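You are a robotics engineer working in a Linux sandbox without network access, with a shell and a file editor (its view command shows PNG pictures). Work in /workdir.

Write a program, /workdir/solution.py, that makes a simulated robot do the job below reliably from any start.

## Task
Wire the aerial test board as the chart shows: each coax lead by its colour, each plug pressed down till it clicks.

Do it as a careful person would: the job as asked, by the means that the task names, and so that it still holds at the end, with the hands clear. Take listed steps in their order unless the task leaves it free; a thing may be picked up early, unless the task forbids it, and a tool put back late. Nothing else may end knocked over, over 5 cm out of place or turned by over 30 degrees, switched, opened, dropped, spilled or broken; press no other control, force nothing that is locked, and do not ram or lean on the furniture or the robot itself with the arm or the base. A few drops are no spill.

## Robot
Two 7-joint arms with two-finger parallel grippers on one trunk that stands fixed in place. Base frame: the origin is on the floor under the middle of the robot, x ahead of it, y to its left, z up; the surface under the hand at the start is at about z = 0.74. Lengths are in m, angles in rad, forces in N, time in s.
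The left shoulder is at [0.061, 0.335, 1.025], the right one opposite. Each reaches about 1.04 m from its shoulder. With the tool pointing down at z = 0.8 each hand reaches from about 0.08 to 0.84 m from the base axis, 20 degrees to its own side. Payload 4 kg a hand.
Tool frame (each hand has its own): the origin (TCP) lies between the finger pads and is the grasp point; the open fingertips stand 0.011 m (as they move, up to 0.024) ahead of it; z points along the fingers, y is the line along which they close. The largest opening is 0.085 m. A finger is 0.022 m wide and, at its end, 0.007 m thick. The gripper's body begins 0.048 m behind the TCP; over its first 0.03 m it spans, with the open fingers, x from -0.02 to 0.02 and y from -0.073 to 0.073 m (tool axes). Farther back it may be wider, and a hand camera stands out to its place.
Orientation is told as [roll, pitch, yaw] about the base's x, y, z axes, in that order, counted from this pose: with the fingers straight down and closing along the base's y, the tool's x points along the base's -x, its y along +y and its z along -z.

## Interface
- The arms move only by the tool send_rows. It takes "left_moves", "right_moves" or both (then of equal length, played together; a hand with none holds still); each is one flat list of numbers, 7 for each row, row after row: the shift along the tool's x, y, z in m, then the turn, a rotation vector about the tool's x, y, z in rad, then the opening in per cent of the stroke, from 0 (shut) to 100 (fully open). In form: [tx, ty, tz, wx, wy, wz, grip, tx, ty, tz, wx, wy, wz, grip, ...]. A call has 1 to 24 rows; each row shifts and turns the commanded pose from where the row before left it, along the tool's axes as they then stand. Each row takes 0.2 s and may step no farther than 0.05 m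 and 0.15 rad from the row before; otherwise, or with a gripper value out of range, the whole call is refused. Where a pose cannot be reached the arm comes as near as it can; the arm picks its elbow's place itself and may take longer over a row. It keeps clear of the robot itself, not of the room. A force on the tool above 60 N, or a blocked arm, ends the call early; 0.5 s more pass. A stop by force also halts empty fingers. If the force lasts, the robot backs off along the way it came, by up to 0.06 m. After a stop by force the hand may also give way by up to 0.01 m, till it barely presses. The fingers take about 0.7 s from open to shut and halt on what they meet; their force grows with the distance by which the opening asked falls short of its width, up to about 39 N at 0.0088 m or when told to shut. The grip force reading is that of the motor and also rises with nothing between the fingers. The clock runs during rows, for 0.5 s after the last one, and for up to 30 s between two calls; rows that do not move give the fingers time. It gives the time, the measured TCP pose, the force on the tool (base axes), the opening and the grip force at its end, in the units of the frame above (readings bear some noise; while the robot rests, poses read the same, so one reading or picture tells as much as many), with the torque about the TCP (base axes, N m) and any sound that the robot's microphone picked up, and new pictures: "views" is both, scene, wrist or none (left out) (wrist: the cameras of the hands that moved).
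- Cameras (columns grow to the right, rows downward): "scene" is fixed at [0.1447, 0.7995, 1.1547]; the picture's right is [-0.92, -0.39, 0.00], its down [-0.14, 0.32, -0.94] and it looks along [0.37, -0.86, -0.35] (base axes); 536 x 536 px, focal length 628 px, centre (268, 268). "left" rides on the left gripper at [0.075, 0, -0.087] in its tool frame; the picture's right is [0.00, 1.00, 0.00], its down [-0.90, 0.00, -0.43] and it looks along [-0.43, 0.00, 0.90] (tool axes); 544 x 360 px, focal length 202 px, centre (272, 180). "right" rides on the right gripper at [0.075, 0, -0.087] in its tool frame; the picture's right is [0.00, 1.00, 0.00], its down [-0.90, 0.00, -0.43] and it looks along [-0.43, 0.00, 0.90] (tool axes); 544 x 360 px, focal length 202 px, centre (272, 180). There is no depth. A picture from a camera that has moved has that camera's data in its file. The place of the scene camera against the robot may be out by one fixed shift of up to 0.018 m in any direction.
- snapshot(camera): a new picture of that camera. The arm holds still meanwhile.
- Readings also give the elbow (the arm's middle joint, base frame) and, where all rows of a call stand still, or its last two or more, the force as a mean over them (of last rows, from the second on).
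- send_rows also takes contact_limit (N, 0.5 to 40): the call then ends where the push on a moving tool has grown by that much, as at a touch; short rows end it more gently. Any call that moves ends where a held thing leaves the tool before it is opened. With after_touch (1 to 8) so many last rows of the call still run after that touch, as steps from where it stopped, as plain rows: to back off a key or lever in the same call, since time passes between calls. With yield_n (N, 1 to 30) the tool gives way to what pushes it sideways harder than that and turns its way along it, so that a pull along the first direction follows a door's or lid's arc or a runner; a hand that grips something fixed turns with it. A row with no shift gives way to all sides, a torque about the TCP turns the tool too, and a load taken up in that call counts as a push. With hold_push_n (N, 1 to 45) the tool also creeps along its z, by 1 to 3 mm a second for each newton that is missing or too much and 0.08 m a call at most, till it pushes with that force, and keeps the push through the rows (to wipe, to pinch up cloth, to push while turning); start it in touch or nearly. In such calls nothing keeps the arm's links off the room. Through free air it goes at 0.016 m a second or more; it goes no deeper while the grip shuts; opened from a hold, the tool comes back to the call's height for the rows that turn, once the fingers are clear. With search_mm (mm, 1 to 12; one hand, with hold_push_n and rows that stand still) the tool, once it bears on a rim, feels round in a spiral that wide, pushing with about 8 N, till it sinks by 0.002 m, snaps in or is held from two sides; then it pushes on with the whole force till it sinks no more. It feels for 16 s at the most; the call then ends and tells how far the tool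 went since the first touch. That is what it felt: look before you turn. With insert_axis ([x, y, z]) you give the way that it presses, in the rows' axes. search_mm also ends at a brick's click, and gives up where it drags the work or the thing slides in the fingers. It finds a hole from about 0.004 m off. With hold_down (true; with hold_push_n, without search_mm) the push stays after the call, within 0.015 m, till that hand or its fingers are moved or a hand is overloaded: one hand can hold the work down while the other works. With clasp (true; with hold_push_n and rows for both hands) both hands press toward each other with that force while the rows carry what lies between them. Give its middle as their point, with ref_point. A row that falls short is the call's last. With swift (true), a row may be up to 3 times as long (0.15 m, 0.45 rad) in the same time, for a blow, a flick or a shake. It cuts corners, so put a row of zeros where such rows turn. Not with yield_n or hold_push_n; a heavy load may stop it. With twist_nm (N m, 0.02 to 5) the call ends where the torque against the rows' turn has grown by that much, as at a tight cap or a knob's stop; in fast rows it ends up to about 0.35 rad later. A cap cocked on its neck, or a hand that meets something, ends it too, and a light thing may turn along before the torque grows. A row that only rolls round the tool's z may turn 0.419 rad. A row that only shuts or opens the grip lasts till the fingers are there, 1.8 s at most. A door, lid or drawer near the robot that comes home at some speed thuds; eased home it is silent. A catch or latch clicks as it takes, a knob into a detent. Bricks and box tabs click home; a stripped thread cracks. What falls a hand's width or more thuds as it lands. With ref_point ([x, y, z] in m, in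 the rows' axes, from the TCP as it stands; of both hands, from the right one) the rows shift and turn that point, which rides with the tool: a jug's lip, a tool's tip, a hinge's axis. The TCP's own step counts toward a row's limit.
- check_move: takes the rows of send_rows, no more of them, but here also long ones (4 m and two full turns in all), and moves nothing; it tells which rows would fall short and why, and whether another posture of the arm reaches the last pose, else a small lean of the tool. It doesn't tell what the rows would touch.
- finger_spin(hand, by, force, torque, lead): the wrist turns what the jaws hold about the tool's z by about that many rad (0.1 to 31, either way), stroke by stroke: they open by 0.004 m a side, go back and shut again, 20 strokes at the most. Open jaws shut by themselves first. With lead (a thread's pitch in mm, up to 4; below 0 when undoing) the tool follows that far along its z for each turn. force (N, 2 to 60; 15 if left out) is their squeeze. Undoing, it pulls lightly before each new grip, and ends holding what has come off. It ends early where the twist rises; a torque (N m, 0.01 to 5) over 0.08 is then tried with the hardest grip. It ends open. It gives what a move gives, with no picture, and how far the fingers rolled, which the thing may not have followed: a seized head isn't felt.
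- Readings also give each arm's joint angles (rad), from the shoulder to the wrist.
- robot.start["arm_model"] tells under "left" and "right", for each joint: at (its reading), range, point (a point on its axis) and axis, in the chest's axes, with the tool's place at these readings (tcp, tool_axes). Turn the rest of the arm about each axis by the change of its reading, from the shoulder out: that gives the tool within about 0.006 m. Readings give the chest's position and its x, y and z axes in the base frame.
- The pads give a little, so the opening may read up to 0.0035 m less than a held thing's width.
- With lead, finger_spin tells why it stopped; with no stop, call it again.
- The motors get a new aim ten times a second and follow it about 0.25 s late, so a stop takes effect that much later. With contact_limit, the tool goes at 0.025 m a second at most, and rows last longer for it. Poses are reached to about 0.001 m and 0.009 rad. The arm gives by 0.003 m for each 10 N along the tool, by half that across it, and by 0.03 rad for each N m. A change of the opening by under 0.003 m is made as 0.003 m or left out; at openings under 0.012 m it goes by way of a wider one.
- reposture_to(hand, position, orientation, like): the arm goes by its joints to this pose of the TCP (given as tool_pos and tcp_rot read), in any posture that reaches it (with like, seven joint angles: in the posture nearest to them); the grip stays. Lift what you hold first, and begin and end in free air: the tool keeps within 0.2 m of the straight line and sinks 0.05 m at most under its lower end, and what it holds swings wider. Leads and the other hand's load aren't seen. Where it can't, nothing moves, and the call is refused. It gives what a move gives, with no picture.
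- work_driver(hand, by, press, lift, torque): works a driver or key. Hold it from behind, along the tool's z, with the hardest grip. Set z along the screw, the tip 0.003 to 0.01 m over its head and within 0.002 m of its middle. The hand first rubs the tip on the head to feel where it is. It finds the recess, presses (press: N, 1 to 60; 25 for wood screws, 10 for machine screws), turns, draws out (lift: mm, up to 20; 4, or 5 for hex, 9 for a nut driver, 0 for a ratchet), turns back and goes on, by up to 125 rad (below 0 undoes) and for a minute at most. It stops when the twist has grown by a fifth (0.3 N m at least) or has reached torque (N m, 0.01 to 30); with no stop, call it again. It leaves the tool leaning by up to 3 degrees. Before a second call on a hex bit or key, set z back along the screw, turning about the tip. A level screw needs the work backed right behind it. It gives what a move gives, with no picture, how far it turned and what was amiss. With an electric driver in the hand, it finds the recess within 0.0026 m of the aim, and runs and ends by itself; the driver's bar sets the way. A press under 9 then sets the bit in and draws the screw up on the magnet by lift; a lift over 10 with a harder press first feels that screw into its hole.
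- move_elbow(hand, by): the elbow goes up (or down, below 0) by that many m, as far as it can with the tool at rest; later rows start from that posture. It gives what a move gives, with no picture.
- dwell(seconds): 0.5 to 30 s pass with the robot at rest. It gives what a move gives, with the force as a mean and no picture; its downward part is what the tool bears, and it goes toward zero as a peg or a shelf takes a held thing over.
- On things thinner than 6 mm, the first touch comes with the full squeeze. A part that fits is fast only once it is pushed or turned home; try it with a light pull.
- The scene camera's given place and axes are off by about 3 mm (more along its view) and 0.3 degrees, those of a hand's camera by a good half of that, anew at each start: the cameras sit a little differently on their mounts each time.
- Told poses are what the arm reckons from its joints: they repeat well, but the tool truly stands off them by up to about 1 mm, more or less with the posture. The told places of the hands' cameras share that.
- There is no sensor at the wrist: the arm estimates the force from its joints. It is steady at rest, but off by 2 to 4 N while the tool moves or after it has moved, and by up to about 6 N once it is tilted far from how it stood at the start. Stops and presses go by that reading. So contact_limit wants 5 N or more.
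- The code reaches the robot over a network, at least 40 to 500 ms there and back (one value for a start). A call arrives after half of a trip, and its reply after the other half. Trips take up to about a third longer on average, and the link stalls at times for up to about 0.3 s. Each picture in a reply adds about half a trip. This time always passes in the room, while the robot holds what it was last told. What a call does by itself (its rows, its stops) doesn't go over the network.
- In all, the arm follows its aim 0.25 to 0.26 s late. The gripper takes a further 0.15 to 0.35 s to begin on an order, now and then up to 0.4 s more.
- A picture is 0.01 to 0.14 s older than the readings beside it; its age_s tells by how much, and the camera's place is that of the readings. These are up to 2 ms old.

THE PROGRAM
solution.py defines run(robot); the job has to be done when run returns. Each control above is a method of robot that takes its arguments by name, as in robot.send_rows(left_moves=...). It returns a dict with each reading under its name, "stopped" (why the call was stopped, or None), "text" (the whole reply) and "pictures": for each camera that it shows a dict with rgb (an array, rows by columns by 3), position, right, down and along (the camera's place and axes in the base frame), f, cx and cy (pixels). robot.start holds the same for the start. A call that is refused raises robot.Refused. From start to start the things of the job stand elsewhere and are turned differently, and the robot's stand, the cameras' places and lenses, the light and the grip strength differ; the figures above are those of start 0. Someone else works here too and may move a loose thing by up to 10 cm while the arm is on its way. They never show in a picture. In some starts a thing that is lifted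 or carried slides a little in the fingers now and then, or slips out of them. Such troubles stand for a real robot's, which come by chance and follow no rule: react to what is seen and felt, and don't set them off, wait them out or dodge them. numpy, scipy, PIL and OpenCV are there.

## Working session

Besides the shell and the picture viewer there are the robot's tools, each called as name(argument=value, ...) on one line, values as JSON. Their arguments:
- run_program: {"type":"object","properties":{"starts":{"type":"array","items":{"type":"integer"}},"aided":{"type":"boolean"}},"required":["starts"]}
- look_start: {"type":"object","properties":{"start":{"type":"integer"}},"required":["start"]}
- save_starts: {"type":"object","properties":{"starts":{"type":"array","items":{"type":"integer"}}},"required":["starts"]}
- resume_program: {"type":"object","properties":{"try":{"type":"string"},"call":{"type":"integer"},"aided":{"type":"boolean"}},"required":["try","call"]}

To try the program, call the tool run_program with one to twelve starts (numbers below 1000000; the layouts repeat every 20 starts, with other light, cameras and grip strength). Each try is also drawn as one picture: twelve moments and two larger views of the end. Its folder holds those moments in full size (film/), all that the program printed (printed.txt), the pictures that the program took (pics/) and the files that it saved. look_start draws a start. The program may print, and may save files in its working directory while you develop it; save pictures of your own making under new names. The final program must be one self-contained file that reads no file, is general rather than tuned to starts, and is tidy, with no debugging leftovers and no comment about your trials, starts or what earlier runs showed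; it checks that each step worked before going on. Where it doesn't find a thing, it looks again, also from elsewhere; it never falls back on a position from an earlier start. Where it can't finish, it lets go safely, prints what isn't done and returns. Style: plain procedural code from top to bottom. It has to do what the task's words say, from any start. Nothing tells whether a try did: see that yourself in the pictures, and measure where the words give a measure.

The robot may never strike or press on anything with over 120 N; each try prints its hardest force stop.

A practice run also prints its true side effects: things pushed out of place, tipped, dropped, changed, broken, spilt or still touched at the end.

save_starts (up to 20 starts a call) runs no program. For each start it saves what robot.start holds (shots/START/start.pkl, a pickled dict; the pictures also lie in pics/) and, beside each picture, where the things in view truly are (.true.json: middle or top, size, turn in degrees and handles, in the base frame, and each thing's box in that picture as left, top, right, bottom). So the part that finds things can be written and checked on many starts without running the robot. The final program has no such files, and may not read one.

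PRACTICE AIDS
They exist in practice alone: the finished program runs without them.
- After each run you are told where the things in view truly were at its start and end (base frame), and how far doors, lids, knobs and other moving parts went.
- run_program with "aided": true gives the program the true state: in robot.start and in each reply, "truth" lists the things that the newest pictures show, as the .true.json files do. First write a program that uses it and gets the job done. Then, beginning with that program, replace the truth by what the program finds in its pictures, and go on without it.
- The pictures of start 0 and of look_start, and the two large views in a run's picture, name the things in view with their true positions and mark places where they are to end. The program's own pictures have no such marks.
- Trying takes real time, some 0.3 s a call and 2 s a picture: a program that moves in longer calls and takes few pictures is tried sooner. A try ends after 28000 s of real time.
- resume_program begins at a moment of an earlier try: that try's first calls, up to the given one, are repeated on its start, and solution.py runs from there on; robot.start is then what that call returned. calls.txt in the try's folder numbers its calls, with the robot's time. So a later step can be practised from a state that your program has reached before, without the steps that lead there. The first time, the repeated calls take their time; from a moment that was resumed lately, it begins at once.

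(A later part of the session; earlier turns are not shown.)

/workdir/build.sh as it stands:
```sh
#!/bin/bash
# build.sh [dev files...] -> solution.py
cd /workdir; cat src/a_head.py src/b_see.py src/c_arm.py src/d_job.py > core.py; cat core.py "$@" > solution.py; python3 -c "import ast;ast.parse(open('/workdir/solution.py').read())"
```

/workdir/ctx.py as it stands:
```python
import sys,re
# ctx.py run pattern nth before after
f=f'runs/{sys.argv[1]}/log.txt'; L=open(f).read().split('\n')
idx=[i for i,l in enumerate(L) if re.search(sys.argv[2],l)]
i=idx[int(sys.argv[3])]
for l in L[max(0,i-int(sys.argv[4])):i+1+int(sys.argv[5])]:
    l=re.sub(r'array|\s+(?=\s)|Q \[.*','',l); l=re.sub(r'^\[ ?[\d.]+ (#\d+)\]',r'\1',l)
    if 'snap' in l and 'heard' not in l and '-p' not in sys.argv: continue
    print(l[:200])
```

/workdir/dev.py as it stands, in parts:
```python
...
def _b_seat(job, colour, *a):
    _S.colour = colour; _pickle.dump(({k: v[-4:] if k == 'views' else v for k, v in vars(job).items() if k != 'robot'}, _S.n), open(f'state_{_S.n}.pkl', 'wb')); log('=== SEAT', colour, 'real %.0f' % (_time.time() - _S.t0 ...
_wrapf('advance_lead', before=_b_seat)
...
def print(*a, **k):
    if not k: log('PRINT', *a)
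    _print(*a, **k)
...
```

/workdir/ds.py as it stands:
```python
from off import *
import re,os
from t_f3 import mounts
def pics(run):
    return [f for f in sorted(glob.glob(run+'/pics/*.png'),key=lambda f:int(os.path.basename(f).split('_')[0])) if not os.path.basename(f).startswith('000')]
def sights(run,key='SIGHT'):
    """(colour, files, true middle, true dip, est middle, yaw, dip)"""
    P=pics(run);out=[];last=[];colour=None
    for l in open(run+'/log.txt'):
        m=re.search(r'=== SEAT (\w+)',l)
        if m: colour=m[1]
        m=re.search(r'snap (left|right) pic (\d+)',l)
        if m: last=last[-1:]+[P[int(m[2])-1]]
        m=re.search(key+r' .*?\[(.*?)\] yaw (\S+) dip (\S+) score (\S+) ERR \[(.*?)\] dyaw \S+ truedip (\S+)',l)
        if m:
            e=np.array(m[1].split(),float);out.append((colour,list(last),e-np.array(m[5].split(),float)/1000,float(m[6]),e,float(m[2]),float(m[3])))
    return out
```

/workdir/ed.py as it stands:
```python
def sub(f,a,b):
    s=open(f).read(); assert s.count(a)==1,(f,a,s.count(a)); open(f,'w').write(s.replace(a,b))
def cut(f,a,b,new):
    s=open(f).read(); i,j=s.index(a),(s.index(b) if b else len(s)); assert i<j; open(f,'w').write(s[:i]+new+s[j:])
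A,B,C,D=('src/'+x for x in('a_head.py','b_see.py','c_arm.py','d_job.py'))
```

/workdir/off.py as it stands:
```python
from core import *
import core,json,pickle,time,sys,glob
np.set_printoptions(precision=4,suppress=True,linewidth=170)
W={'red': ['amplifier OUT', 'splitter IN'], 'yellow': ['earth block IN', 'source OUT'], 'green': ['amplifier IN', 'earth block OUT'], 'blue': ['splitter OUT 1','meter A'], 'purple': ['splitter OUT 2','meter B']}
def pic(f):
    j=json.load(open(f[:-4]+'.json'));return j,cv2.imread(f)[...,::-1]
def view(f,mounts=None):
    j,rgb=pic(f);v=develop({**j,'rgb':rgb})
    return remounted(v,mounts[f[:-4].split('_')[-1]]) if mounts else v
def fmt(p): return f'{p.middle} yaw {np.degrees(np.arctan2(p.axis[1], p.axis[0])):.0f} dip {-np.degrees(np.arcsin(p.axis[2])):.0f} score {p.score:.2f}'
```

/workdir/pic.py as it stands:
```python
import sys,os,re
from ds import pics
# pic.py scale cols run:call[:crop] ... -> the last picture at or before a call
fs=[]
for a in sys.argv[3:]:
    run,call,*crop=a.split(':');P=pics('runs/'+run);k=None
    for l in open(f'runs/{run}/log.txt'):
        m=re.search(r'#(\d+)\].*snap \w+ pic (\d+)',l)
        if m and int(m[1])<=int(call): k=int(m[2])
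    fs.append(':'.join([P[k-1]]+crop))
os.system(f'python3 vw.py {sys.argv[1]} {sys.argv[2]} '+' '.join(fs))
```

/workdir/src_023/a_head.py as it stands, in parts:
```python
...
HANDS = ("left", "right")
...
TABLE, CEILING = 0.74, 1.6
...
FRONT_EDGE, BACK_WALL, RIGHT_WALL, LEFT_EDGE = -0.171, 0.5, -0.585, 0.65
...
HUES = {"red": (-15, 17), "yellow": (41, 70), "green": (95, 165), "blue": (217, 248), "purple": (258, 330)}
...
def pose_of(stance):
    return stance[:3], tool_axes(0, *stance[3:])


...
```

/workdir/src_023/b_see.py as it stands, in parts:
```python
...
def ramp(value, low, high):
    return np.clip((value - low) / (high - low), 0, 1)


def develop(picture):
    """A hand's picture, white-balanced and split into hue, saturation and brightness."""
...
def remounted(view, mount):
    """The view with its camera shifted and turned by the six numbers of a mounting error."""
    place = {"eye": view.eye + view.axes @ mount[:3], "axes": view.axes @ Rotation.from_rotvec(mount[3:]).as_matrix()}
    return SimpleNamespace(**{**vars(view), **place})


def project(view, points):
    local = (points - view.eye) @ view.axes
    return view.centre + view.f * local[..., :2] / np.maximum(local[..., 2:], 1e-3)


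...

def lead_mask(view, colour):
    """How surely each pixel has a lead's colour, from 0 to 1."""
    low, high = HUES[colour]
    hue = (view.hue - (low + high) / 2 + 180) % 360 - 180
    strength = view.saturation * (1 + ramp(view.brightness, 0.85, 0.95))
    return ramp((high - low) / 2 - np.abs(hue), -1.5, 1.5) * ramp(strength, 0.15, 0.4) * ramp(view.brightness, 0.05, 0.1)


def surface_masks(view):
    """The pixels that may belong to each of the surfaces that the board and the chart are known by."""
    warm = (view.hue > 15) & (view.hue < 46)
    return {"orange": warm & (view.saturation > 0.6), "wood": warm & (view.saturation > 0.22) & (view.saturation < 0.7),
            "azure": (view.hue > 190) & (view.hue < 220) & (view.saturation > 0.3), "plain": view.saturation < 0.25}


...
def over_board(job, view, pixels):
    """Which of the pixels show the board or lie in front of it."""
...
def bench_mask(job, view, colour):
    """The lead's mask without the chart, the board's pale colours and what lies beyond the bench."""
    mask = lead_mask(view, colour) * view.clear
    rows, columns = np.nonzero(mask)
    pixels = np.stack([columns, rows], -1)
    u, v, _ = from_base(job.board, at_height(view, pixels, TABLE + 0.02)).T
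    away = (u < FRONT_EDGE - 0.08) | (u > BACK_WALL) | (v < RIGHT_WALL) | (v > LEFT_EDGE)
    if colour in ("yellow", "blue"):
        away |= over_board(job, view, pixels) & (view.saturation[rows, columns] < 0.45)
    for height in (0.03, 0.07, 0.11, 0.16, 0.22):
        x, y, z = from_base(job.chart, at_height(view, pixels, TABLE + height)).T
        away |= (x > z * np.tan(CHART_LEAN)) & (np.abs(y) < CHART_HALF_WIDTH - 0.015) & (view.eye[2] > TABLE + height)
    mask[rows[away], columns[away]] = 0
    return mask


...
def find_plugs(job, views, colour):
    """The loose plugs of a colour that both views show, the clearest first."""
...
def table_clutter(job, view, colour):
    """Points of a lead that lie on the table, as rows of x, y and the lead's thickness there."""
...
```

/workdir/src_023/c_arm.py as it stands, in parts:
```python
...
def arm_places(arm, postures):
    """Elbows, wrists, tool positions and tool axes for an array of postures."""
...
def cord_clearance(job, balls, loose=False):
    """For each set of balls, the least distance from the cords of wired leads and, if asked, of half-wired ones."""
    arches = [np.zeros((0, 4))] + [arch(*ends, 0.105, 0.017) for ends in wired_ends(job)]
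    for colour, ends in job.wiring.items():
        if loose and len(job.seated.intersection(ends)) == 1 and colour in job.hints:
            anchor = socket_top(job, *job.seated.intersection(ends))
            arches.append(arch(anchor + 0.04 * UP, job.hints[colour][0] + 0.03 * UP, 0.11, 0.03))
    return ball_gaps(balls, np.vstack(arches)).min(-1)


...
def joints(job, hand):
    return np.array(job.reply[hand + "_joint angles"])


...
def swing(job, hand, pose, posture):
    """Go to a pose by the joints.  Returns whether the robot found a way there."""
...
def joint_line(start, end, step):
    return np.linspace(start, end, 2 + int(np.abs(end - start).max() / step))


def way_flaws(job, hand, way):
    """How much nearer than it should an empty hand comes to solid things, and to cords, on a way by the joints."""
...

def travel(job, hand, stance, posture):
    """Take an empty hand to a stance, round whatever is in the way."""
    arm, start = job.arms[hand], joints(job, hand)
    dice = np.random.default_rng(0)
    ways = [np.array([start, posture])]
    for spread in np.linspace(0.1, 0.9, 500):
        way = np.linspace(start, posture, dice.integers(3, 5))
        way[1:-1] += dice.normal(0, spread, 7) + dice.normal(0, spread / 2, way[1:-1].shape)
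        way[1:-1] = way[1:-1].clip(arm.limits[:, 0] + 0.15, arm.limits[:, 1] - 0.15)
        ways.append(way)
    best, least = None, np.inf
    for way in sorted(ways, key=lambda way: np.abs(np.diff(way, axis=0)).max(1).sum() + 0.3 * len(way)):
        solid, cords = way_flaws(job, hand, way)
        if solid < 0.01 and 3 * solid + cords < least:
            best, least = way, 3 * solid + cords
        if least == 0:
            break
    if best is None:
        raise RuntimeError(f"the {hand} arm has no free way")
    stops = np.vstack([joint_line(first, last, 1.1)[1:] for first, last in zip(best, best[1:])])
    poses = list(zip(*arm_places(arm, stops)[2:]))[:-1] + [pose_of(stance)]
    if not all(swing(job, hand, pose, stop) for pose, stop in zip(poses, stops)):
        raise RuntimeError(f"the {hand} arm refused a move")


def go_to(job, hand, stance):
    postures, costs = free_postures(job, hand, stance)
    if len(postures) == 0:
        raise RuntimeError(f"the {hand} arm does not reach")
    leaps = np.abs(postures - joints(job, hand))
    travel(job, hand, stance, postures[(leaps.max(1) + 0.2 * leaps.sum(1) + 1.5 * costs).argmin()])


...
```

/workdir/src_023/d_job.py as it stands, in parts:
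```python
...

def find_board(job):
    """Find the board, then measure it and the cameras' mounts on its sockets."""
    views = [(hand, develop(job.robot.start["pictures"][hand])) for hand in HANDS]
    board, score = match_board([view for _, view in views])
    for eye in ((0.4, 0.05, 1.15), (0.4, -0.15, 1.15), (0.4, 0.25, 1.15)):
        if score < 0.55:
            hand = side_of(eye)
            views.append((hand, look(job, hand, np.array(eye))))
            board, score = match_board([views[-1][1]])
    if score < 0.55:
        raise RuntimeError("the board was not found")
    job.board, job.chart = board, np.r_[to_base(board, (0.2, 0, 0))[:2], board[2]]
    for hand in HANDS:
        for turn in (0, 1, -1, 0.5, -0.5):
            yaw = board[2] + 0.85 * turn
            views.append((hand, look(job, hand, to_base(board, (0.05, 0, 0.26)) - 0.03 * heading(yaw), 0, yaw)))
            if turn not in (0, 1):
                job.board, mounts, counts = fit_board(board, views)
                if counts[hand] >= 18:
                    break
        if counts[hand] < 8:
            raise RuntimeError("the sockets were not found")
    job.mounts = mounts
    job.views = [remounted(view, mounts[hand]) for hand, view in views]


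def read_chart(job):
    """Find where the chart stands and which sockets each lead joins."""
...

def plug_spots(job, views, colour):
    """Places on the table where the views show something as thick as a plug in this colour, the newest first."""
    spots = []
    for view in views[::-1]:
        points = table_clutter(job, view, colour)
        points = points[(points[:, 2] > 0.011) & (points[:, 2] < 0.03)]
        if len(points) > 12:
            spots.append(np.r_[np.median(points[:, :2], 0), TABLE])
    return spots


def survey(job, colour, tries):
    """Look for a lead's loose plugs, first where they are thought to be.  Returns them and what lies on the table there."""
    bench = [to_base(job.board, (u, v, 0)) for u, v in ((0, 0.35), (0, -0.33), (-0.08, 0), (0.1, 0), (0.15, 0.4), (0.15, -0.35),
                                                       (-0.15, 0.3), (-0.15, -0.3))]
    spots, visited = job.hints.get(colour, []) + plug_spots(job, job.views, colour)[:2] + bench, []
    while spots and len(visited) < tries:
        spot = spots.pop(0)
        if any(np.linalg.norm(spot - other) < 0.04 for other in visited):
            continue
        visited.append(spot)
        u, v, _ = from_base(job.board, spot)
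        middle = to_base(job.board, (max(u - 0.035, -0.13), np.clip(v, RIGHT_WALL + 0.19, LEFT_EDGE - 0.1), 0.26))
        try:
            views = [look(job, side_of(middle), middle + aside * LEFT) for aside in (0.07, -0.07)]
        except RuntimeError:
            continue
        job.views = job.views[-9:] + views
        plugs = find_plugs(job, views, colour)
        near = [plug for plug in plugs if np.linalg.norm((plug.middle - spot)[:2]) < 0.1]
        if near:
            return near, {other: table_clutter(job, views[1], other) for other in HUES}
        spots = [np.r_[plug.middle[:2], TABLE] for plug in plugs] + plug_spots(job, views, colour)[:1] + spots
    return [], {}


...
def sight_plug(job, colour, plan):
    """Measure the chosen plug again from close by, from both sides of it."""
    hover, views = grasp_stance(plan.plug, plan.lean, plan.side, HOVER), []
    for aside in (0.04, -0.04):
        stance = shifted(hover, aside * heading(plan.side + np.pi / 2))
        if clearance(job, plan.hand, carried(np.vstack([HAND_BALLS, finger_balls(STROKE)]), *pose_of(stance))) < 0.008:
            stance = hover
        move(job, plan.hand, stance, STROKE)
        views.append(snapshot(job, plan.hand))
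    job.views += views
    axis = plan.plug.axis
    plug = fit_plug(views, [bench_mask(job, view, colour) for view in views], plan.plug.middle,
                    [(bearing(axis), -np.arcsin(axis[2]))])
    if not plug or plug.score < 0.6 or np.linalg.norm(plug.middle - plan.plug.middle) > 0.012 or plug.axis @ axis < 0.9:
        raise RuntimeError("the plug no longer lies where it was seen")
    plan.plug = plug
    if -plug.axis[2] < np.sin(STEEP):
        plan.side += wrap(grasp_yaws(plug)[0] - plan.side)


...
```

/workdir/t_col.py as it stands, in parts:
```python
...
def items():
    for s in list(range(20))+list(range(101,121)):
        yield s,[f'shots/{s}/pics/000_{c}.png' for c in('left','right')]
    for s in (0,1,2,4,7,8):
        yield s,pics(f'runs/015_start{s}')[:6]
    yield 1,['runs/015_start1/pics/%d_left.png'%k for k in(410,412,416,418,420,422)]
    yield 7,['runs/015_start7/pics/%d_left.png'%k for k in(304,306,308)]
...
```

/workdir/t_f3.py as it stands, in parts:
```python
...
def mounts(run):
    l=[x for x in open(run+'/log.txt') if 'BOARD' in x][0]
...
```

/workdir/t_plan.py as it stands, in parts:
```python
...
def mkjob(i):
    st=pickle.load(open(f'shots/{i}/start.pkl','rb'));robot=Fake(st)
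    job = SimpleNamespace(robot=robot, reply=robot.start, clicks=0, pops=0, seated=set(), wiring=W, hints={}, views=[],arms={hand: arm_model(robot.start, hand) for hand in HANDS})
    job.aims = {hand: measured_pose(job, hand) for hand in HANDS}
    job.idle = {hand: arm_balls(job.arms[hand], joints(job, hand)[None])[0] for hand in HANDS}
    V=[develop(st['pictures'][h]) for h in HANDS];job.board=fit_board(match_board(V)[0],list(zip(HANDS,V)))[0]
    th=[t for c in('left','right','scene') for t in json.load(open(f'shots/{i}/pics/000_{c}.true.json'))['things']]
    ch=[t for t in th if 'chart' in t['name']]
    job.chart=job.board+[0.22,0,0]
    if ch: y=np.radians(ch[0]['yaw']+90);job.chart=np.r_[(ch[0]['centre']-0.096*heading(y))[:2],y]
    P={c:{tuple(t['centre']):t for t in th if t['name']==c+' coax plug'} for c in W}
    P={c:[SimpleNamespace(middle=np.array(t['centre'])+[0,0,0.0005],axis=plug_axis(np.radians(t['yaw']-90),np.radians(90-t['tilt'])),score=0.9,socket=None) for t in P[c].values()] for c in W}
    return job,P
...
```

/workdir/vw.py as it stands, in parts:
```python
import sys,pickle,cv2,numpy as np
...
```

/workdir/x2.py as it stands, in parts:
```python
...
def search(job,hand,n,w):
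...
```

```bash
cd /workdir && awk '/#157\] === SEAT/,/#214\] === SEAT/' runs/023_start1/log.txt | grep -E "snap|FOUND|repo" | cut -c1-110 | awk '/snap/{print prev; next} {prev=$0} /FOUND/{print}' | cut -c1-100 | head -40; python3 pic.py 1 2 023_start1:162 023_start1:164 023_start1:10 023_start1:15
```

```text
[ 312.4 #160]    repo r [0.3642, -0.3212, 0.9129] [ 0. -0.  0.] F [-0.3, 0.7, 2.9] gap 0.0847 G 0.0 
[ 314.9 #162]    repo r [0.3644, -0.4617, 0.9132] [ 0. -0. -0.] F [0.8, 0.2, 2.1] gap 0.0847 G 0.1  
[ 314.9 #163] FOUND none yellow [(array([0.354, 0.335, 0.747]), -179.0, 0), (array([0.355, 0.292, 0.
[ 319.9 #165]    repo r [0.3649, -0.1722, 0.9127] [0. 0. 0.] F [0.8, 0.3, 2.9] gap 0.0847 G 0.1   Q 
[ 323.1 #168]    repo r [0.3645, -0.3122, 0.9136] [ 0. -0. -0.] F [-0.1, 1.6, 1.8] gap 0.0847 G 0.1 
[ 323.1 #169] FOUND none yellow [(array([0.354, 0.335, 0.747]), -179.0, 0), (array([0.355, 0.292, 0.
[ 327.6 #171]    repo r [0.3646, -0.0636, 0.913] [-0. -0.  0.] F [0.1, 1.3, 0.5] gap 0.0847 G 0.1   
[ 329.8 #173]    repo r [0.3638, -0.2045, 0.9136] [ 0. -0.  0.] F [1.8, 1.8, 1.4] gap 0.0847 G 0.1  
[ 329.8 #174] FOUND none yellow [(array([0.354, 0.335, 0.747]), -179.0, 0), (array([0.355, 0.292, 0.
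[ 340.0 #177]    repo l [0.3646, 0.0766, 0.9126] [ 0. -0.  0.] F [-0.9, 0.8, 1.5] gap 0.0851 G 0.0  
[ 342.1 #179]    repo l [0.364, -0.0637, 0.913] [ 0. -0. -0.] F [0.2, 0.2, -0.5] gap 0.0851 G 0.1   
[ 342.1 #180] FOUND none yellow [(array([0.354, 0.335, 0.747]), -179.0, 0), (array([0.355, 0.292, 0.
[ 350.8 #182]    repo l [0.4586, 0.3844, 0.9124] [ 0.  0. -0.] F [0.0, -0.3, 0.6] gap 0.0851 G 0.2  
[ 352.7 #184]    repo l [0.4594, 0.244, 0.9138] [ 0. -0.  0.] F [-0.6, 0.7, -0.5] gap 0.0851 G 0.1  
[ 352.7 #185] FOUND none yellow [(array([0.354, 0.335, 0.747]), -179.0, 0), (array([0.355, 0.292, 0.
[ 355.3 #186]    repo l [0.4085, 0.4066, 0.9127] [ 0. -0.  0.] F [0.2, -1.6, 0.0] gap 0.0851 G 0.1  
[ 357.4 #188]    repo l [0.4082, 0.2658, 0.9126] [ 0. -0. -0.] F [-0.8, 0.4, -0.3] gap 0.0851 G 0.0 
[ 357.4 #189] FOUND none yellow [(array([0.354, 0.335, 0.747]), -179.0, 0), (array([0.355, 0.292, 0.
[ 364.8 #192]    repo r [0.4593, -0.296, 0.9124] [-0.  0. -0.] F [0.6, 0.3, 2.8] gap 0.0847 G 0.0   
[ 366.8 #194]    repo r [0.4597, -0.4362, 0.9135] [ 0.  0. -0.] F [0.3, 2.1, 3.8] gap 0.0847 G 0.0  
[ 366.8 #195] FOUND none yellow [(array([0.354, 0.335, 0.747]), -179.0, 0), (array([0.355, 0.292, 0.
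[ 373.4 #197]    repo r [0.3791, 0.0349, 0.9128] [-0.  0.  0.] F [-0.3, 1.5, 1.9] gap 0.0847 G 0.0  
[ 376.6 #200]    repo r [0.3788, -0.1057, 0.9131] [ 0.  0. -0.] F [-1.6, 0.6, 0.7] gap 0.0847 G 0.1 
[ 376.6 #201] FOUND yellow [0.2383 0.0968 0.7518] yaw -100 dip 15 score 0.61 ERR [-116.7 -195.2    4
[ 387.2 #204]    repo l [0.364, 0.167, 0.913] [0. 0. 0.] F [-0.7, -0.9, -0.4] gap 0.0851 G 0.0   Q [
[ 389.1 #206]    repo l [0.3643, 0.0267, 0.9133] [ 0. -0.  0.] F [-0.6, -1.1, -0.1] gap 0.0851 G 0.0
[ 389.1 #207] FOUND none yellow [(array([0.354, 0.335, 0.747]), -179.0, 0), (array([0.355, 0.292, 0.
[ 400.5 #210]    repo r [0.5592, 0.0344, 0.9127] [-0.  0. -0.] F [0.3, 1.9, 1.9] gap 0.0847 G 0.0   
[ 403.5 #213]    repo r [0.5592, -0.1052, 0.9738] [0. 0. 0.] F [-0.7, 0.6, 0.6] gap 0.0851 G 0.0   Q
[ 403.5 #214] FOUND none yellow [(array([0.354, 0.335, 0.747]), -179.0, 0), (array([0.355, 0.292, 0.
```

View /workdir/v/v.png

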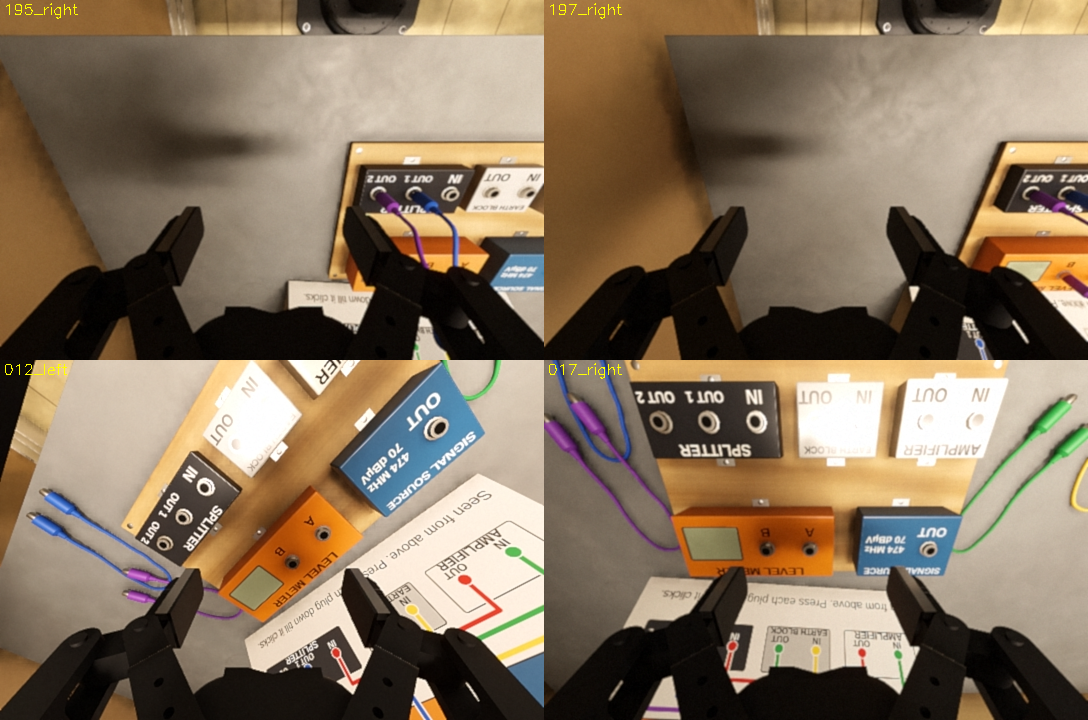

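```bash
cd /workdir && cat ds.py; cat > t_y.py <<'EOF'
from core import *
import core,pickle,re,sys
from ds import *
import ds
np.set_printoptions(precision=3,suppress=True,linewidth=170)
def views_of(run,calls):
    P=pics('runs/'+run);out=[]
    L=open(f'runs/{run}/log.txt').read()
    for c in calls:
        m=re.search(rf'#{c}\].*snap (\w+) pic (\d+)',L);out.append((m[1],P[int(m[2])-1]))
    return out
def state(run,n): return SimpleNamespace(**pickle.load(open(f'runs/{run}/state_{n}.pkl','rb'))[0])
EOF
python3 pic.py 1 2 023_start1:183 023_start1:185 023_start1:187 023_start1:189
```

```text
from off import *
import re,os
from t_f3 import mounts
def pics(run):
    return [f for f in sorted(glob.glob(run+'/pics/*.png'),key=lambda f:int(os.path.basename(f).split('_')[0])) if not os.path.basename(f).startswith('000')]
def sights(run,key='SIGHT'):
    """(colour, files, true middle, true dip, est middle, yaw, dip)"""
    P=pics(run);out=[];last=[];colour=None
    for l in open(run+'/log.txt'):
        m=re.search(r'=== SEAT (\w+)',l)
        if m: colour=m[1]
        m=re.search(r'snap (left|right) pic (\d+)',l)
        if m: last=last[-1:]+[P[int(m[2])-1]]
        m=re.search(key+r' .*?\[(.*?)\] yaw (\S+) dip (\S+) score (\S+) ERR \[(.*?)\] dyaw \S+ truedip (\S+)',l)
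        if m:
            e=np.array(m[1].split(),float);out.append((colour,list(last),e-np.array(m[5].split(),float)/1000,float(m[6]),e,float(m[2]),float(m[3])))
    return out
```

View /workdir/v/v.png

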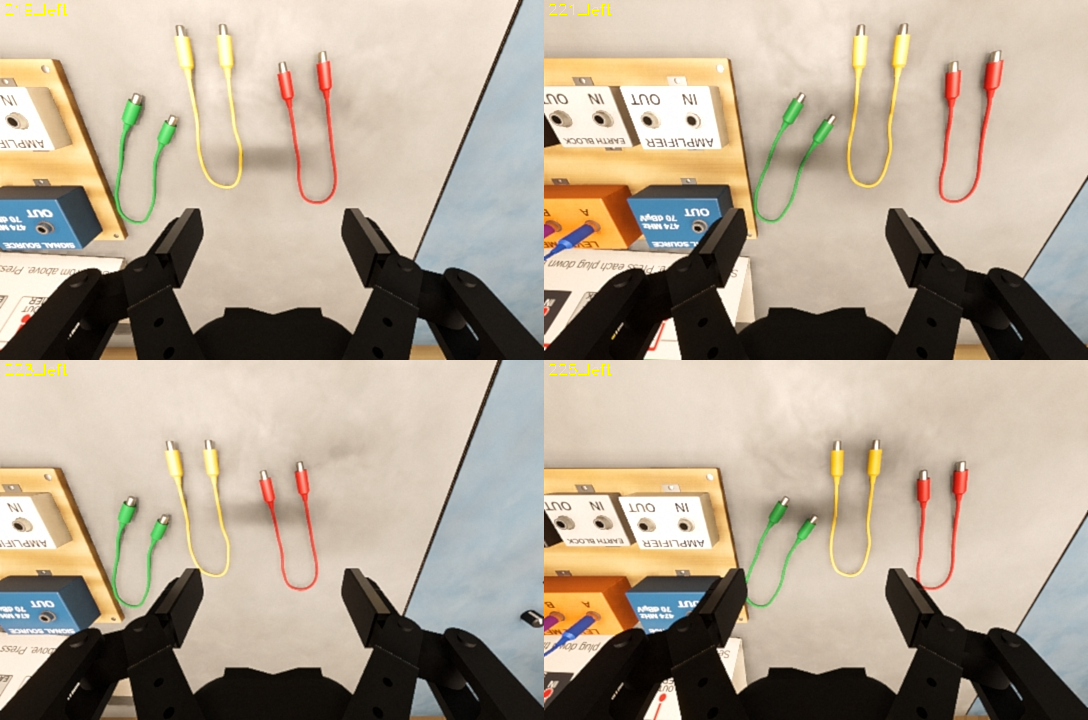

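```bash
cd /workdir && cat off.py | head -30; cat >> t_y.py <<'EOF'
if __name__=='__main__':
    job=state('023_start1',157)
    for calls in ((183,185),(187,189)):
        V=[remounted(develop(load(f)),job.mounts[h]) for h,f in views_of('023_start1',calls)]
        for v in V:
            for p in ([0.354,0.335,0.749],[0.355,0.292,0.749]):
                c,r=np.rint(project(v,np.array(p))).astype(int);s=np.s_[r-4:r+5,c-4:c+5]
                print(c,r,[np.percentile(x[s],[10,50,90]).round(2) for x in (v.hue,v.saturation,v.brightness,bench_mask(job,v,'yellow'))])
        print([(p.middle,p.score) for p in find_plugs(job,V,'yellow')])
        cv2.imwrite('v/m%d.png'%calls[0],np.hstack([bench_mask(job,v,'yellow') for v in V])*255)
EOF
python3 t_y.py
```

```text
from core import *
import core,json,pickle,time,sys,glob
np.set_printoptions(precision=4,suppress=True,linewidth=170)
W={'red': ['amplifier OUT', 'splitter IN'], 'yellow': ['earth block IN', 'source OUT'], 'green': ['amplifier IN', 'earth block OUT'], 'blue': ['splitter OUT 1','meter A'], 'purple': ['splitter OUT 2','meter B']}
def pic(f):
    j=json.load(open(f[:-4]+'.json'));return j,cv2.imread(f)[...,::-1]
def view(f,mounts=None):
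    j,rgb=pic(f);v=develop({**j,'rgb':rgb})
    return remounted(v,mounts[f[:-4].split('_')[-1]]) if mounts else v
def fmt(p): return f'{p.middle} yaw {np.degrees(np.arctan2(p.axis[1], p.axis[0])):.0f} dip {-np.degrees(np.arcsin(p.axis[2])):.0f} score {p.score:.2f}'Traceback (most recent call last):
  File "/workdir/t_y.py", line 16, in <module>
    V=[remounted(develop(load(f)),job.mounts[h]) for h,f in views_of('023_start1',calls)]
                         ^^^^
NameError: name 'load' is not defined. Did you mean: 'float'?
```

```bash
cd /workdir && sed -i 's/V=\[remounted(develop(load(f)),job.mounts\[h\]) for h,f in/V=[view(f,job.mounts) for h,f in/' t_y.py && python3 t_y.py
```

```text
225 52 [array([54.77, 55.02, 55.08]), array([0.  , 0.06, 0.28]), array([0.99, 0.99, 1.01]), array([0., 0., 1.])]
184 53 [array([54.81, 55.02, 55.13]), array([0.  , 0.06, 0.33]), array([0.98, 0.99, 1.01]), array([0., 0., 1.])]
357 51 [array([54.99, 55.04, 55.49]), array([0.07, 0.18, 0.38]), array([0.96, 0.99, 1.  ]), array([0.  , 0.87, 1.  ])]
316 52 [array([54.99, 55.03, 55.27]), array([0.04, 0.13, 0.32]), array([0.98, 0.99, 1.  ]), array([0.  , 0.48, 1.  ])]
[]
210 103 [array([55.  , 55.08, 55.36]), array([0.1 , 0.21, 0.34]), array([0.93, 0.98, 0.99]), array([0.18, 1.  , 1.  ])]
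174 104 [array([52.13, 55.01, 55.3 ]), array([0.08, 0.17, 0.52]), array([0.93, 0.99, 0.99]), array([0.05, 0.77, 1.  ])]
330 103 [array([46.74, 49.99, 52.64]), array([0.53, 0.64, 0.92]), array([0.85, 0.92, 0.92]), array([1., 1., 1.])]
293 104 [array([47.89, 50.11, 53.79]), array([0.49, 0.65, 0.81]), array([0.9 , 0.92, 0.92]), array([1., 1., 1.])]
[][ WARN:0@0.431] global loadsave.cpp:1063 imwrite_ Unsupported depth image for selected encoder is fallbacked to CV_8U.
```

```bash
cd /workdir && python3 - <<'EOF'
from t_y import *
job=state('023_start1',157)
ims=[]
for h,f in views_of('023_start1',(183,185,187,189)):
    v=view(f,job.mounts);rgb=cv2.imread(f)
    c,r=np.rint(project(v,np.array([0.354,0.313,0.749]))).astype(int);s=np.s_[max(0,r-35):max(0,r-35)+70,c-45:c+45]
    m=np.uint8(bench_mask(job,v,'yellow')*255)[s]
    ims.append(np.vstack([rgb[s],np.dstack([m]*3)]))
    if len(ims)==1: print(rgb[52,215:236:2,::-1].T)
cv2.imwrite('v/v.png',cv2.resize(np.hstack(ims),None,fx=3,fy=3,interpolation=cv2.INTER_NEAREST))
EOF
```

```text
[[233 236 253 255 255 255 255 255 247 207 218]
 [215 215 242 255 255 255 255 253 222 179 197]
 [198 177 162 199 229 236 211 158 112 136 178]]
```

View /workdir/v/v.png

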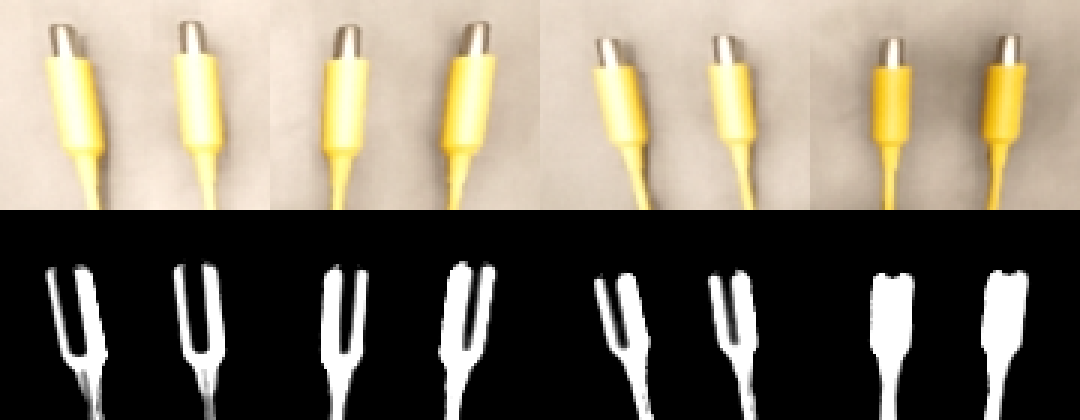

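```bash
cd /workdir && python3 - <<'EOF'
from ed import *
cut(B,'def lead_mask','def surface_masks','''def lead_mask(view, colour):
    """How surely each pixel has a lead's colour, from 0 to 1.  A glare with the colour on both sides counts as that colour."""
    low, high = HUES[colour]
    hue = (view.hue - (low + high) / 2 + 180) % 360 - 180
    strength = view.saturation * (1 + ramp(view.brightness, 0.85, 0.95))
    mask = ramp((high - low) / 2 - np.abs(hue), -1.5, 1.5) * ramp(strength, 0.15, 0.4) * ramp(view.brightness, 0.05, 0.1)
    bridged = cv2.morphologyEx(mask, cv2.MORPH_CLOSE, np.ones((13, 13), np.uint8))
    return np.where((view.brightness > 0.97) & (view.saturation < 0.2), bridged, mask)


''')
sub(B,'''        away |= over_board(job, view, pixels) & (view.saturation[rows, columns] < 0.45)
''','''        away |= (over_board(job, view, pixels) | (u < FRONT_EDGE + 0.02)) & (view.saturation[rows, columns] < 0.45)
''')
sub(B,"the board's pale colours and what lies beyond the bench","the pale colours of the board and the floor, and what lies beyond the bench")
cut(D,'def plug_spots','def survey','''def plug_spots(job, views, colour):
    """Places on the table where the views show something as thick as a plug in this colour, the plainest first."""
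    points = np.vstack([table_clutter(job, view, colour)[::3] for view in views])
    points, spots = points[(points[:, 2] > 0.011) & (points[:, 2] < 0.022), :2], []
    while len(points) > 4 and len(spots) < 2:
        near = cdist(points[::1 + len(points) // 200], points) < 0.06
        near = near[near.sum(1).argmax()]
        spots.append(np.r_[points[near].mean(0), TABLE])
        points = points[~near]
    return spots


''')
sub(D,"spots, visited = job.hints.get(colour, []) + plug_spots(job, job.views, colour)[:2] + bench, []","spots, visited = job.hints[colour] + bench, []")
sub(D,"        job.views = job.views[-9:] + views\n","")
sub(D,"    job.views += views\n","")
sub(D,'''    job.views = [remounted(view, mounts[hand]) for hand, view in views]
''','''    return [remounted(view, mounts[hand]) for hand, view in views]
''')
sub(D,'"""Find the board, then measure it and the cameras\' mounts on its sockets."""','"""Find the board, then measure it and the cameras\' mounts on its sockets.  Returns the views taken."""')
sub(D,'''        find_board(job)
        read_chart(job)
''','''        views = find_board(job)
        read_chart(job)
        job.hints = {colour: plug_spots(job, views, colour) for colour in HUES}
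''')
sub(D,"hints={}, views=[],","hints={},")
sub(D,"job.hints.get(colour, [])\n        raise","job.hints[colour]\n        raise")
sub(C,"and colour in job.hints:","and job.hints[colour]:")
# travel
cut(C,'def travel','def go_to','''def free_way(job, hand, posture, attempt):
    """Postures that lead an empty hand to the given one, round whatever is in the way.  Later attempts take other ways."""
    arm, start, dice = job.arms[hand], joints(job, hand), np.random.default_rng(attempt)
    ways = [np.array([start, posture])] * (attempt < 2)
    for spread in np.linspace(0.1 + 0.1 * attempt, 0.9, 500):
        way = np.linspace(start, posture, dice.integers(3, 5))
        way[1:-1] += dice.normal(0, spread, 7) + dice.normal(0, spread / 2, way[1:-1].shape)
        way[1:-1] = way[1:-1].clip(arm.limits[:, 0] + 0.15, arm.limits[:, 1] - 0.15)
        ways.append(way)
    best, least = None, np.inf
    for way in sorted(ways, key=lambda way: np.abs(np.diff(way, axis=0)).max(1).sum() + 0.3 * len(way)):
        solid, cords = way_flaws(job, hand, way)
        if solid < 0.01 and 3 * solid + cords < least:
            best, least = way, 3 * solid + cords
        if least == 0:
            break
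    return best


def travel(job, hand, stance, posture):
    """Take an empty hand to a stance.  If the robot refuses a swing, try shorter ones and other ways."""
    for attempt in range(5):
        way = free_way(job, hand, posture, attempt)
        if way is not None:
            stops = np.vstack([joint_line(first, last, 0.5 if attempt else 1.1)[1:] for first, last in zip(way, way[1:])])
            poses = list(zip(*arm_places(job.arms[hand], stops)[2:]))[:-1] + [pose_of(stance)]
            if all(swing(job, hand, pose, stop) for pose, stop in zip(poses, stops)):
                return
    raise RuntimeError(f"the {hand} arm has no free way")


''')
s=open('dev.py').read().replace("{k: v[-4:] if k == 'views' else v for k, v in vars(job).items() if k != 'robot'}","{k: v for k, v in vars(job).items() if k != 'robot'}")
open('dev.py','w').write(s)
EOF
./build.sh; python3 t_y.py 2>&1 | grep -v "array(\[.*array(\[.*array(\[.*array"; cat > t_spot.py <<'EOF'
from t_plan import *
import glob,os
bad=0;n=0
for i in sorted(int(os.path.basename(d)) for d in glob.glob('shots/*')):
    job,P=mkjob(i);V=[develop(job.robot.start['pictures'][h]) for h in HANDS];out=[]
    for c in W:
        S=plug_spots(job,V,c);d=[min([np.linalg.norm((s-p.middle)[:2]) for p in P[c]]+[9]) for s in S];n+=1
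        if not d or d[0]>0.06: out.append(f'{c}:{np.round(d,2)}');bad+=1
    if out: print(i,*out)
print(bad,n)
EOF
python3 t_spot.py
```

```text
[ WARN:0@1.060] global loadsave.cpp:1063 imwrite_ Unsupported depth image for selected encoder is fallbacked to CV_8U.
[(array([0.354, 0.335, 0.747]), np.float64(0.8603085487254462)), (array([0.355, 0.291, 0.747]), np.float64(0.8525098650696118))]
[(array([0.353, 0.336, 0.747]), np.float64(0.8839549681237397)), (array([0.354, 0.292, 0.747]), np.float64(0.8719294083591005))]
4 red:[]
6 red:[]
8 blue:[]
9 blue:[]
16 green:[] blue:[]
17 yellow:[0.37 0.02]
18 yellow:[0.74] green:[]
19 red:[]
104 red:[]
109 yellow:[] blue:[]
117 yellow:[0.57 0.03]
118 yellow:[]
15 200
```

```bash
cd /workdir && cat t_land.py; python3 t_land.py 024 2>&1 | head -70
```

```text
import glob,re,sys,numpy as np,collections
R=[]
for f in sorted(glob.glob(f'runs/{sys.argv[1]}*/log.txt')):
    for l in open(f):
        if ' LAND ' in l:
            w=l.split(' LAND ')[1].split();R.append((f.split('/')[1][-2:],w[0],*map(float,w[1:])))
    print(f,sum('LOST' in l for l in open(f)),end='; ')
print()
K=['st','name','V','side','nat','b','r','db','t','d','z']
def show(*keys):
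    G=collections.defaultdict(list)
    for x in R: G[tuple(x[K.index(k)] for k in keys)].append(x[6:])
    for k in sorted(G):
        a=np.array(G[k]);print(keys,k,len(a),'r %.3f±%.3f min %.3f db %.0f±%.0f t %.0f±%.0f d %.0f±%.0f'%(a[:,0].mean(),a[:,0].std(),a[:,0].min(),a[:,1].mean(),a[:,1].std(),a[:,2].mean(),a[:,2].std(),a[:,3].mean(),a[:,3].std()))
for k in sys.argv[2:]: show(*k.split(','))
runs/024_start0/log.txt 0; runs/024_start2/log.txt 0; runs/024_start3/log.txt 0; runs/024_start5/log.txt 0; runs/024_start8/log.txt 0; 
```

```bash
cd /workdir && python3 t_land.py 024 V st,side,nat name | cut -c1-150
```

```text
runs/024_start0/log.txt 0; runs/024_start2/log.txt 0; runs/024_start3/log.txt 0; runs/024_start5/log.txt 0; runs/024_start8/log.txt 0; 
('V',) (0.0,) 48 r 0.164±0.042 min 0.045 db 5±15 t 36±67 d 15±12
('V',) (1.0,) 38 r 0.166±0.052 min 0.046 db 7±25 t 38±56 d 12±15
('V',) (2.0,) 41 r 0.168±0.050 min 0.073 db 24±19 t 28±70 d 17±19
('V',) (3.0,) 13 r 0.169±0.039 min 0.083 db 6±17 t 40±27 d 13±9
('st', 'side', 'nat') ('t0', 1.0, -30.0) 14 r 0.178±0.036 min 0.083 db 3±15 t 23±11 d 11±13
('st', 'side', 'nat') ('t0', 1.0, 0.0) 6 r 0.208±0.016 min 0.178 db 19±15 t 34±13 d 16±20
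('st', 'side', 'nat') ('t0', 1.0, 30.0) 10 r 0.192±0.027 min 0.128 db 25±12 t 57±41 d 15±14
('st', 'side', 'nat') ('t2', 1.0, -30.0) 8 r 0.120±0.044 min 0.073 db 21±21 t 47±133 d 14±14
('st', 'side', 'nat') ('t2', 1.0, 0.0) 5 r 0.150±0.015 min 0.127 db 23±25 t -74±127 d 5±5
('st', 'side', 'nat') ('t2', 1.0, 30.0) 17 r 0.103±0.043 min 0.045 db 0±37 t 40±113 d 12±9
('st', 'side', 'nat') ('t3', 1.0, -30.0) 2 r 0.182±0.037 min 0.146 db -4±4 t 22±2 d 6±2
('st', 'side', 'nat') ('t3', 1.0, 0.0) 10 r 0.209±0.021 min 0.169 db 12±9 t 31±11 d 17±14
('st', 'side', 'nat') ('t3', 1.0, 30.0) 18 r 0.202±0.028 min 0.105 db 25±14 t 51±16 d 27±26
('st', 'side', 'nat') ('t5', 1.0, -30.0) 2 r 0.117±0.009 min 0.108 db -18±6 t 24±8 d 5±5
('st', 'side', 'nat') ('t5', 1.0, 0.0) 5 r 0.194±0.031 min 0.166 db 12±15 t 34±8 d 17±15
('st', 'side', 'nat') ('t5', 1.0, 30.0) 13 r 0.182±0.039 min 0.124 db 10±11 t 34±14 d 14±11
('st', 'side', 'nat') ('t8', 1.0, -30.0) 1 r 0.096±0.000 min 0.096 db -41±0 t 1±0 d 23±0
('st', 'side', 'nat') ('t8', 1.0, 0.0) 6 r 0.134±0.027 min 0.095 db -5±13 t 32±5 d 11±9
('st', 'side', 'nat') ('t8', 1.0, 30.0) 23 r 0.156±0.025 min 0.101 db 9±11 t 42±10 d 11±9
('name',) ('amplifier_IN',) 30 r 0.157±0.063 min 0.045 db 21±32 t 62±56 d 25±23
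('name',) ('amplifier_OUT',) 21 r 0.189±0.047 min 0.094 db 12±19 t 16±68 d 19±15
('name',) ('source_OUT',) 89 r 0.164±0.038 min 0.073 db 7±15 t 30±60 d 10±9
```

```bash
cd /workdir && cat > t_mv.py <<'EOF'
import glob,re,sys,numpy as np
W=lambda a:(a+180)%360-180
A=lambda s:np.array(s.split(),float)
for f in sorted(glob.glob(f'runs/{sys.argv[1]}*/log.txt')):
    B=re.split(r'(?=\[ *[\d.]+ #\d+\] === SEAT)',open(f).read())[1:]
    for b,n in zip(B,B[1:]):
        m=re.search(r'PLAN (\w)\w+ (.*?) tilt.*? yaw (\S+) gap \S+ land \[(.*?)\].*bend (\S+) top \[(.*?)\]',b)
        if not m or 'PRESSED' not in b: continue
        top=A(m[6]);d=A(m[4])-top;L=np.degrees(np.arctan2(d[1],d[0]));pol=lambda p:'r%.3f b%+4.0f'%(np.hypot(*(p[:2]-top)),W(np.degrees(np.arctan2(*(p[:2]-top)[::-1]))-L))
        o=re.findall(r'OTHER \[(.*?)\] rel .*? yaw (\S+) dip (\S+)',b.split('SLIDE')[1]);g=re.search(r'FOUND \w+ \[(.*?)\] yaw (\S+) dip (\S+)',n)
        print(f[5:15],m[2][:3]+m[2][-2:],'bend',m[5],'nat%+.0f'%W(float(m[3])+float(m[5])-L),'| over',o and pol(A(o[0][0])),'| after',g and pol(A(g[1])))
EOF
python3 t_mv.py 023
```

```text
023_start0 spl 2 bend -90 nat-21 | over r0.157 b  +2 | after r0.154 b  +4
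023_start0 spl 1 bend -90 nat-27 | over r0.142 b  +8 | after r0.140 b  +5
023_start0 souUT bend 90 nat+6 | over r0.111 b -23 | after r0.110 b -25
023_start0 ampUT bend 90 nat+0 | over r0.191 b -10 | after r0.191 b -10
023_start0 ampIN bend 90 nat+3 | over r0.110 b -23 | after r0.109 b -24
023_start1 spl 2 bend 90 nat+33 | over r0.142 b  -2 | after r0.136 b  -4
023_start1 spl 1 bend -90 nat-30 | over r0.166 b  +0 | after r0.164 b  -2
023_start1 souUT bend 90 nat+27 | over r0.114 b -12 | after r0.115 b  -2
023_start1 ampUT bend 90 nat-3 | over r0.156 b -22 | after r0.157 b -21
023_start2 spl 2 bend 90 nat+21 | over r0.132 b -10 | after r0.132 b -10
023_start2 spl 1 bend -90 nat-27 | over r0.165 b  +4 | after r0.162 b  +3
023_start2 souUT bend 90 nat+0 | over r0.141 b -11 | after r0.131 b -34
023_start2 ampUT bend 90 nat+3 | over r0.134 b -24 | after r0.126 b -24
023_start2 ampIN bend -90 nat+27 | over r0.061 b +32 | after r0.063 b +31
023_start4 spl 2 bend 90 nat-27 | over r0.109 b -46 | after r0.118 b -36
023_start4 spl 2 bend -30 nat-27 | over r0.124 b -13 | after r0.130 b  -1
023_start4 spl 2 bend -30 nat-12 | over r0.145 b -10 | after r0.143 b -10
023_start4 spl 2 bend -15 nat-18 | over r0.092 b  +0 | after r0.113 b +18
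023_start6 spl 2 bend -90 nat-27 | over r0.133 b +13 | after r0.131 b +14
023_start6 spl 1 bend -90 nat-12 | over r0.125 b +17 | after r0.124 b +16
023_start6 spl 1 bend -60 nat-18 | over r0.167 b +11 | after r0.131 b +18
023_start6 souUT bend 90 nat+24 | over r0.074 b -41 | after r0.074 b -40
023_start6 souUT bend 75 nat-12 | over r0.062 b -38 | after r0.063 b -38
023_start8 spl 2 bend 90 nat+27 | over r0.153 b  -5 | after r0.151 b  -4
023_start8 spl 1 bend -90 nat-12 | over r0.148 b  +7 | after r0.146 b  +7
023_start8 souUT bend 90 nat+24 | over r0.128 b -18 | after r0.101 b -27
023_start8 ampUT bend -90 nat+33 | over r0.141 b +15 | after r0.141 b +15
023_start8 ampIN bend -90 nat+27 | over r0.090 b +40 | after r0.087 b +42
```

```bash
cd /workdir && for s in 0 3 5 8; do grep -m1 PLAN runs/024_start$s/log.txt | cut -c14-140; grep " LAND " runs/024_start$s/log.txt | head -7 | cut -c14- | tr '\n' '|'; echo; done; python3 ctx.py 023_start0 'PLAN left source' 0 0 26 | grep -E "repo|OTHER|PLAN" | cut -c1-110;  python3 ctx.py 024_start0 ' LAND ' 0 10 0 | cut -c1-100
```

```text
PLAN left amplifier OUT tilt 0 cost 3.6 lean 38 gyaw -24 yaw 15 gap 0.032 land [0.4197 0.2573] plug [0.5105 0.3583 0.7475] sens
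LAND amplifier_OUT 1 1 30 105 0.199 0 20 22 0.013|LAND source_OUT 3 1 -30 90 0.083 -37 9 27 0.014| LAND amplifier_OUT 0 1 0 120 0.204 -9 7 25 0.014| LAND source_OUT 2 1 -30 90 0.184 -4 13 3 0.008| LAND amplifier_IN 2 1 30 90 0.178 32 59 6 0.009| LAND source_OUT 1 1 -30 75 0.156 -4 10 13 0.010| LAND source_OUT 2 1 30 105 0.206 23 41 9 0.013|
PLAN left amplifier OUT tilt 0 cost 2.3 lean 38 gyaw -4 yaw 30 gap 0.032 land [0.3442 0.3008] plug [0.5228 0.4005 0.7475] sense
LAND source_OUT 1 1 30 120 0.214 3 20 18 0.012|LAND source_OUT 2 1 30 120 0.105 0 48 25 0.014|LAND amplifier_OUT 2 1 0 120 0.236 25 40 43 -0.016| LAND source_OUT 1 1 -30 75 0.146 -8 24 8 0.009| LAND source_OUT 0 1 30 75 0.208 13 23 25 0.014| LAND source_OUT 3 1 30 90 0.195 15 41 9 0.010| LAND amplifier_OUT 1 1 0 120 0.169 10 47 0 0.008|
PLAN NONE
LAND source_OUT 2 1 30 120 0.173 6 27 22 0.013|LAND source_OUT 3 1 30 90 0.127 2 38 18 0.012|LAND amplifier_IN 0 1 30 90 0.171 -8 17 18 0.012|LAND source_OUT 3 1 30 105 0.133 -1 37 18 0.012|LAND source_OUT 3 1 30 120 0.218 1 4 19 0.012| LAND source_OUT 0 1 0 120 0.171 -2 20 24 0.013| LAND source_OUT 2 1 -30 75 0.108 -23 16 10 0.010|
PLAN left source OUT tilt 0 cost 1.3 lean 45 gyaw 16 yaw 30 gap 0.032 land [0.4743 0.388 ] plug [0.3782 0.3435 0.7475] sense 0 
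LAND source_OUT 3 1 30 120 0.140 -9 24 26 0.014|LAND amplifier_OUT 2 1 30 90 0.140 13 45 23 0.013|LAND source_OUT 0 1 30 90 0.136 -12 26 23 0.013|LAND source_OUT 0 1 -30 120 0.096 -41 1 23 0.013|LAND source_OUT 2 1 0 105 0.095 -15 32 19 0.012| LAND source_OUT 0 1 30 75 0.124 -5 40 19 0.012| LAND source_OUT 2 1 30 90 0.101 7 54 22 0.013|
#197 PLAN left source OUT tilt 0 cost 1.2 lean 45 gyaw 6 yaw -0 gap 0.032 land [0.6262 0.2884] plug [0.3699 0.
#198 repo l [0.3989, 0.2081, 1.1407] [ -1. -16. 7.] F [-0.1, -2.5, -1.6] gap 0.0852 G 0.1 
#199 repo l [0.3715, 0.1549, 1.0698] [19. -2. 2.] F [-0.6, -0.5, 1.6] gap 0.0852 G 0.0 
#200 repo l [0.3843, 0.161, 0.8456] [-0. 45. 6.] F [2.8, 1.2, -1.4] gap 0.0852 G 0.0 
#210 OTHER [0.365 0.205 0.748] rel [-0.014 0.0457 -0.0581] yaw -174.0 dip 0
#211 repo l [0.3735, 0.1598, 1.0268] [-0. 12. 6.] F [-0.6, -0.7, -3.9] gap 0.0147 G 39.0 
#212 repo l [0.3692, 0.1589, 1.1108] [ 0. -0. 6.] F [-0.5, 0.9, -0.8] gap 0.0147 G 39.3 
#213 repo l [0.536, 0.2432, 1.0851] [0. 0. 0.] F [-0.4, -1.0, 0.9] gap 0.0147 G 38.5 
#214 repo l [0.5476, 0.233, 0.9896] [ 0. -4. -0.] F [-1.1, 1.4, 0.3] gap 0.0147 G 38.9 
#215 repo l [0.5972, 0.1264, 0.8879] [ -0. -31. 0.] F [-3.6, -0.5, -0.3] gap 0.0147 G 38.2 
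#216 repo l [0.5823, 0.0447, 0.886] [ -0. -45. 0.] F [-3.1, -0.7, -1.0] gap 0.0147 G 39.0 
#217 repo l [0.5821, 0.0447, 0.854] [ 0. -45. -0.] F [-4.0, 1.5, -1.2] gap 0.0147 G 38.8 
#70 repo l [0.5118, 0.358, 1.027] [ -0. 10. -24.] F [0.0, -0.5, -3.0] gap 0.0147 G 39.0 
#71 repo l [0.4883, 0.3377, 1.1101] [ -0. -0. -19.] F [-0.6, -0.4, -1.9] gap 0.0147 G 38.9 
#72 repo l [0.3443, 0.1906, 1.1097] [ 0. -0. 15.] F [1.5, -1.0, -1.0] gap 0.0147 G 39.4 
#73 repo l [0.3755, 0.1589, 1.0852] [ 0. 0. 45.] F [-2.1, -0.3, -1.8] gap 0.0147 G 39.6 
#74 repo l [0.3842, 0.1569, 0.9829] [-0. -4. 45.] F [-0.2, 0.7, -0.6] gap 0.0147 G 38.1 
#75 repo l [0.4299, 0.1194, 0.8476] [ -0. -30. 45.] F [-2.6, 0.6, 1.0] gap 0.0147 G 38.1 
#76 repo l [0.4358, -0.0177, 0.834] [ 0. -52. 45.] F [-4.8, 0.8, 3.0] gap 0.0147 G 38.3 
#77 repo l [0.4568, 0.0042, 0.8337] [ 0. -52. 45.] F [-3.1, 0.2, 2.0] gap 0.0147 G 38.8 
#78 send l [0.457, 0.0034, 0.8213] [ 0. -52. 45.] F [-3.1, 1.0, 1.7] gap 0.0147 G 39.0 
#79 LAND amplifier_OUT 1 1 30 105 0.199 0 20 22 0.013
```

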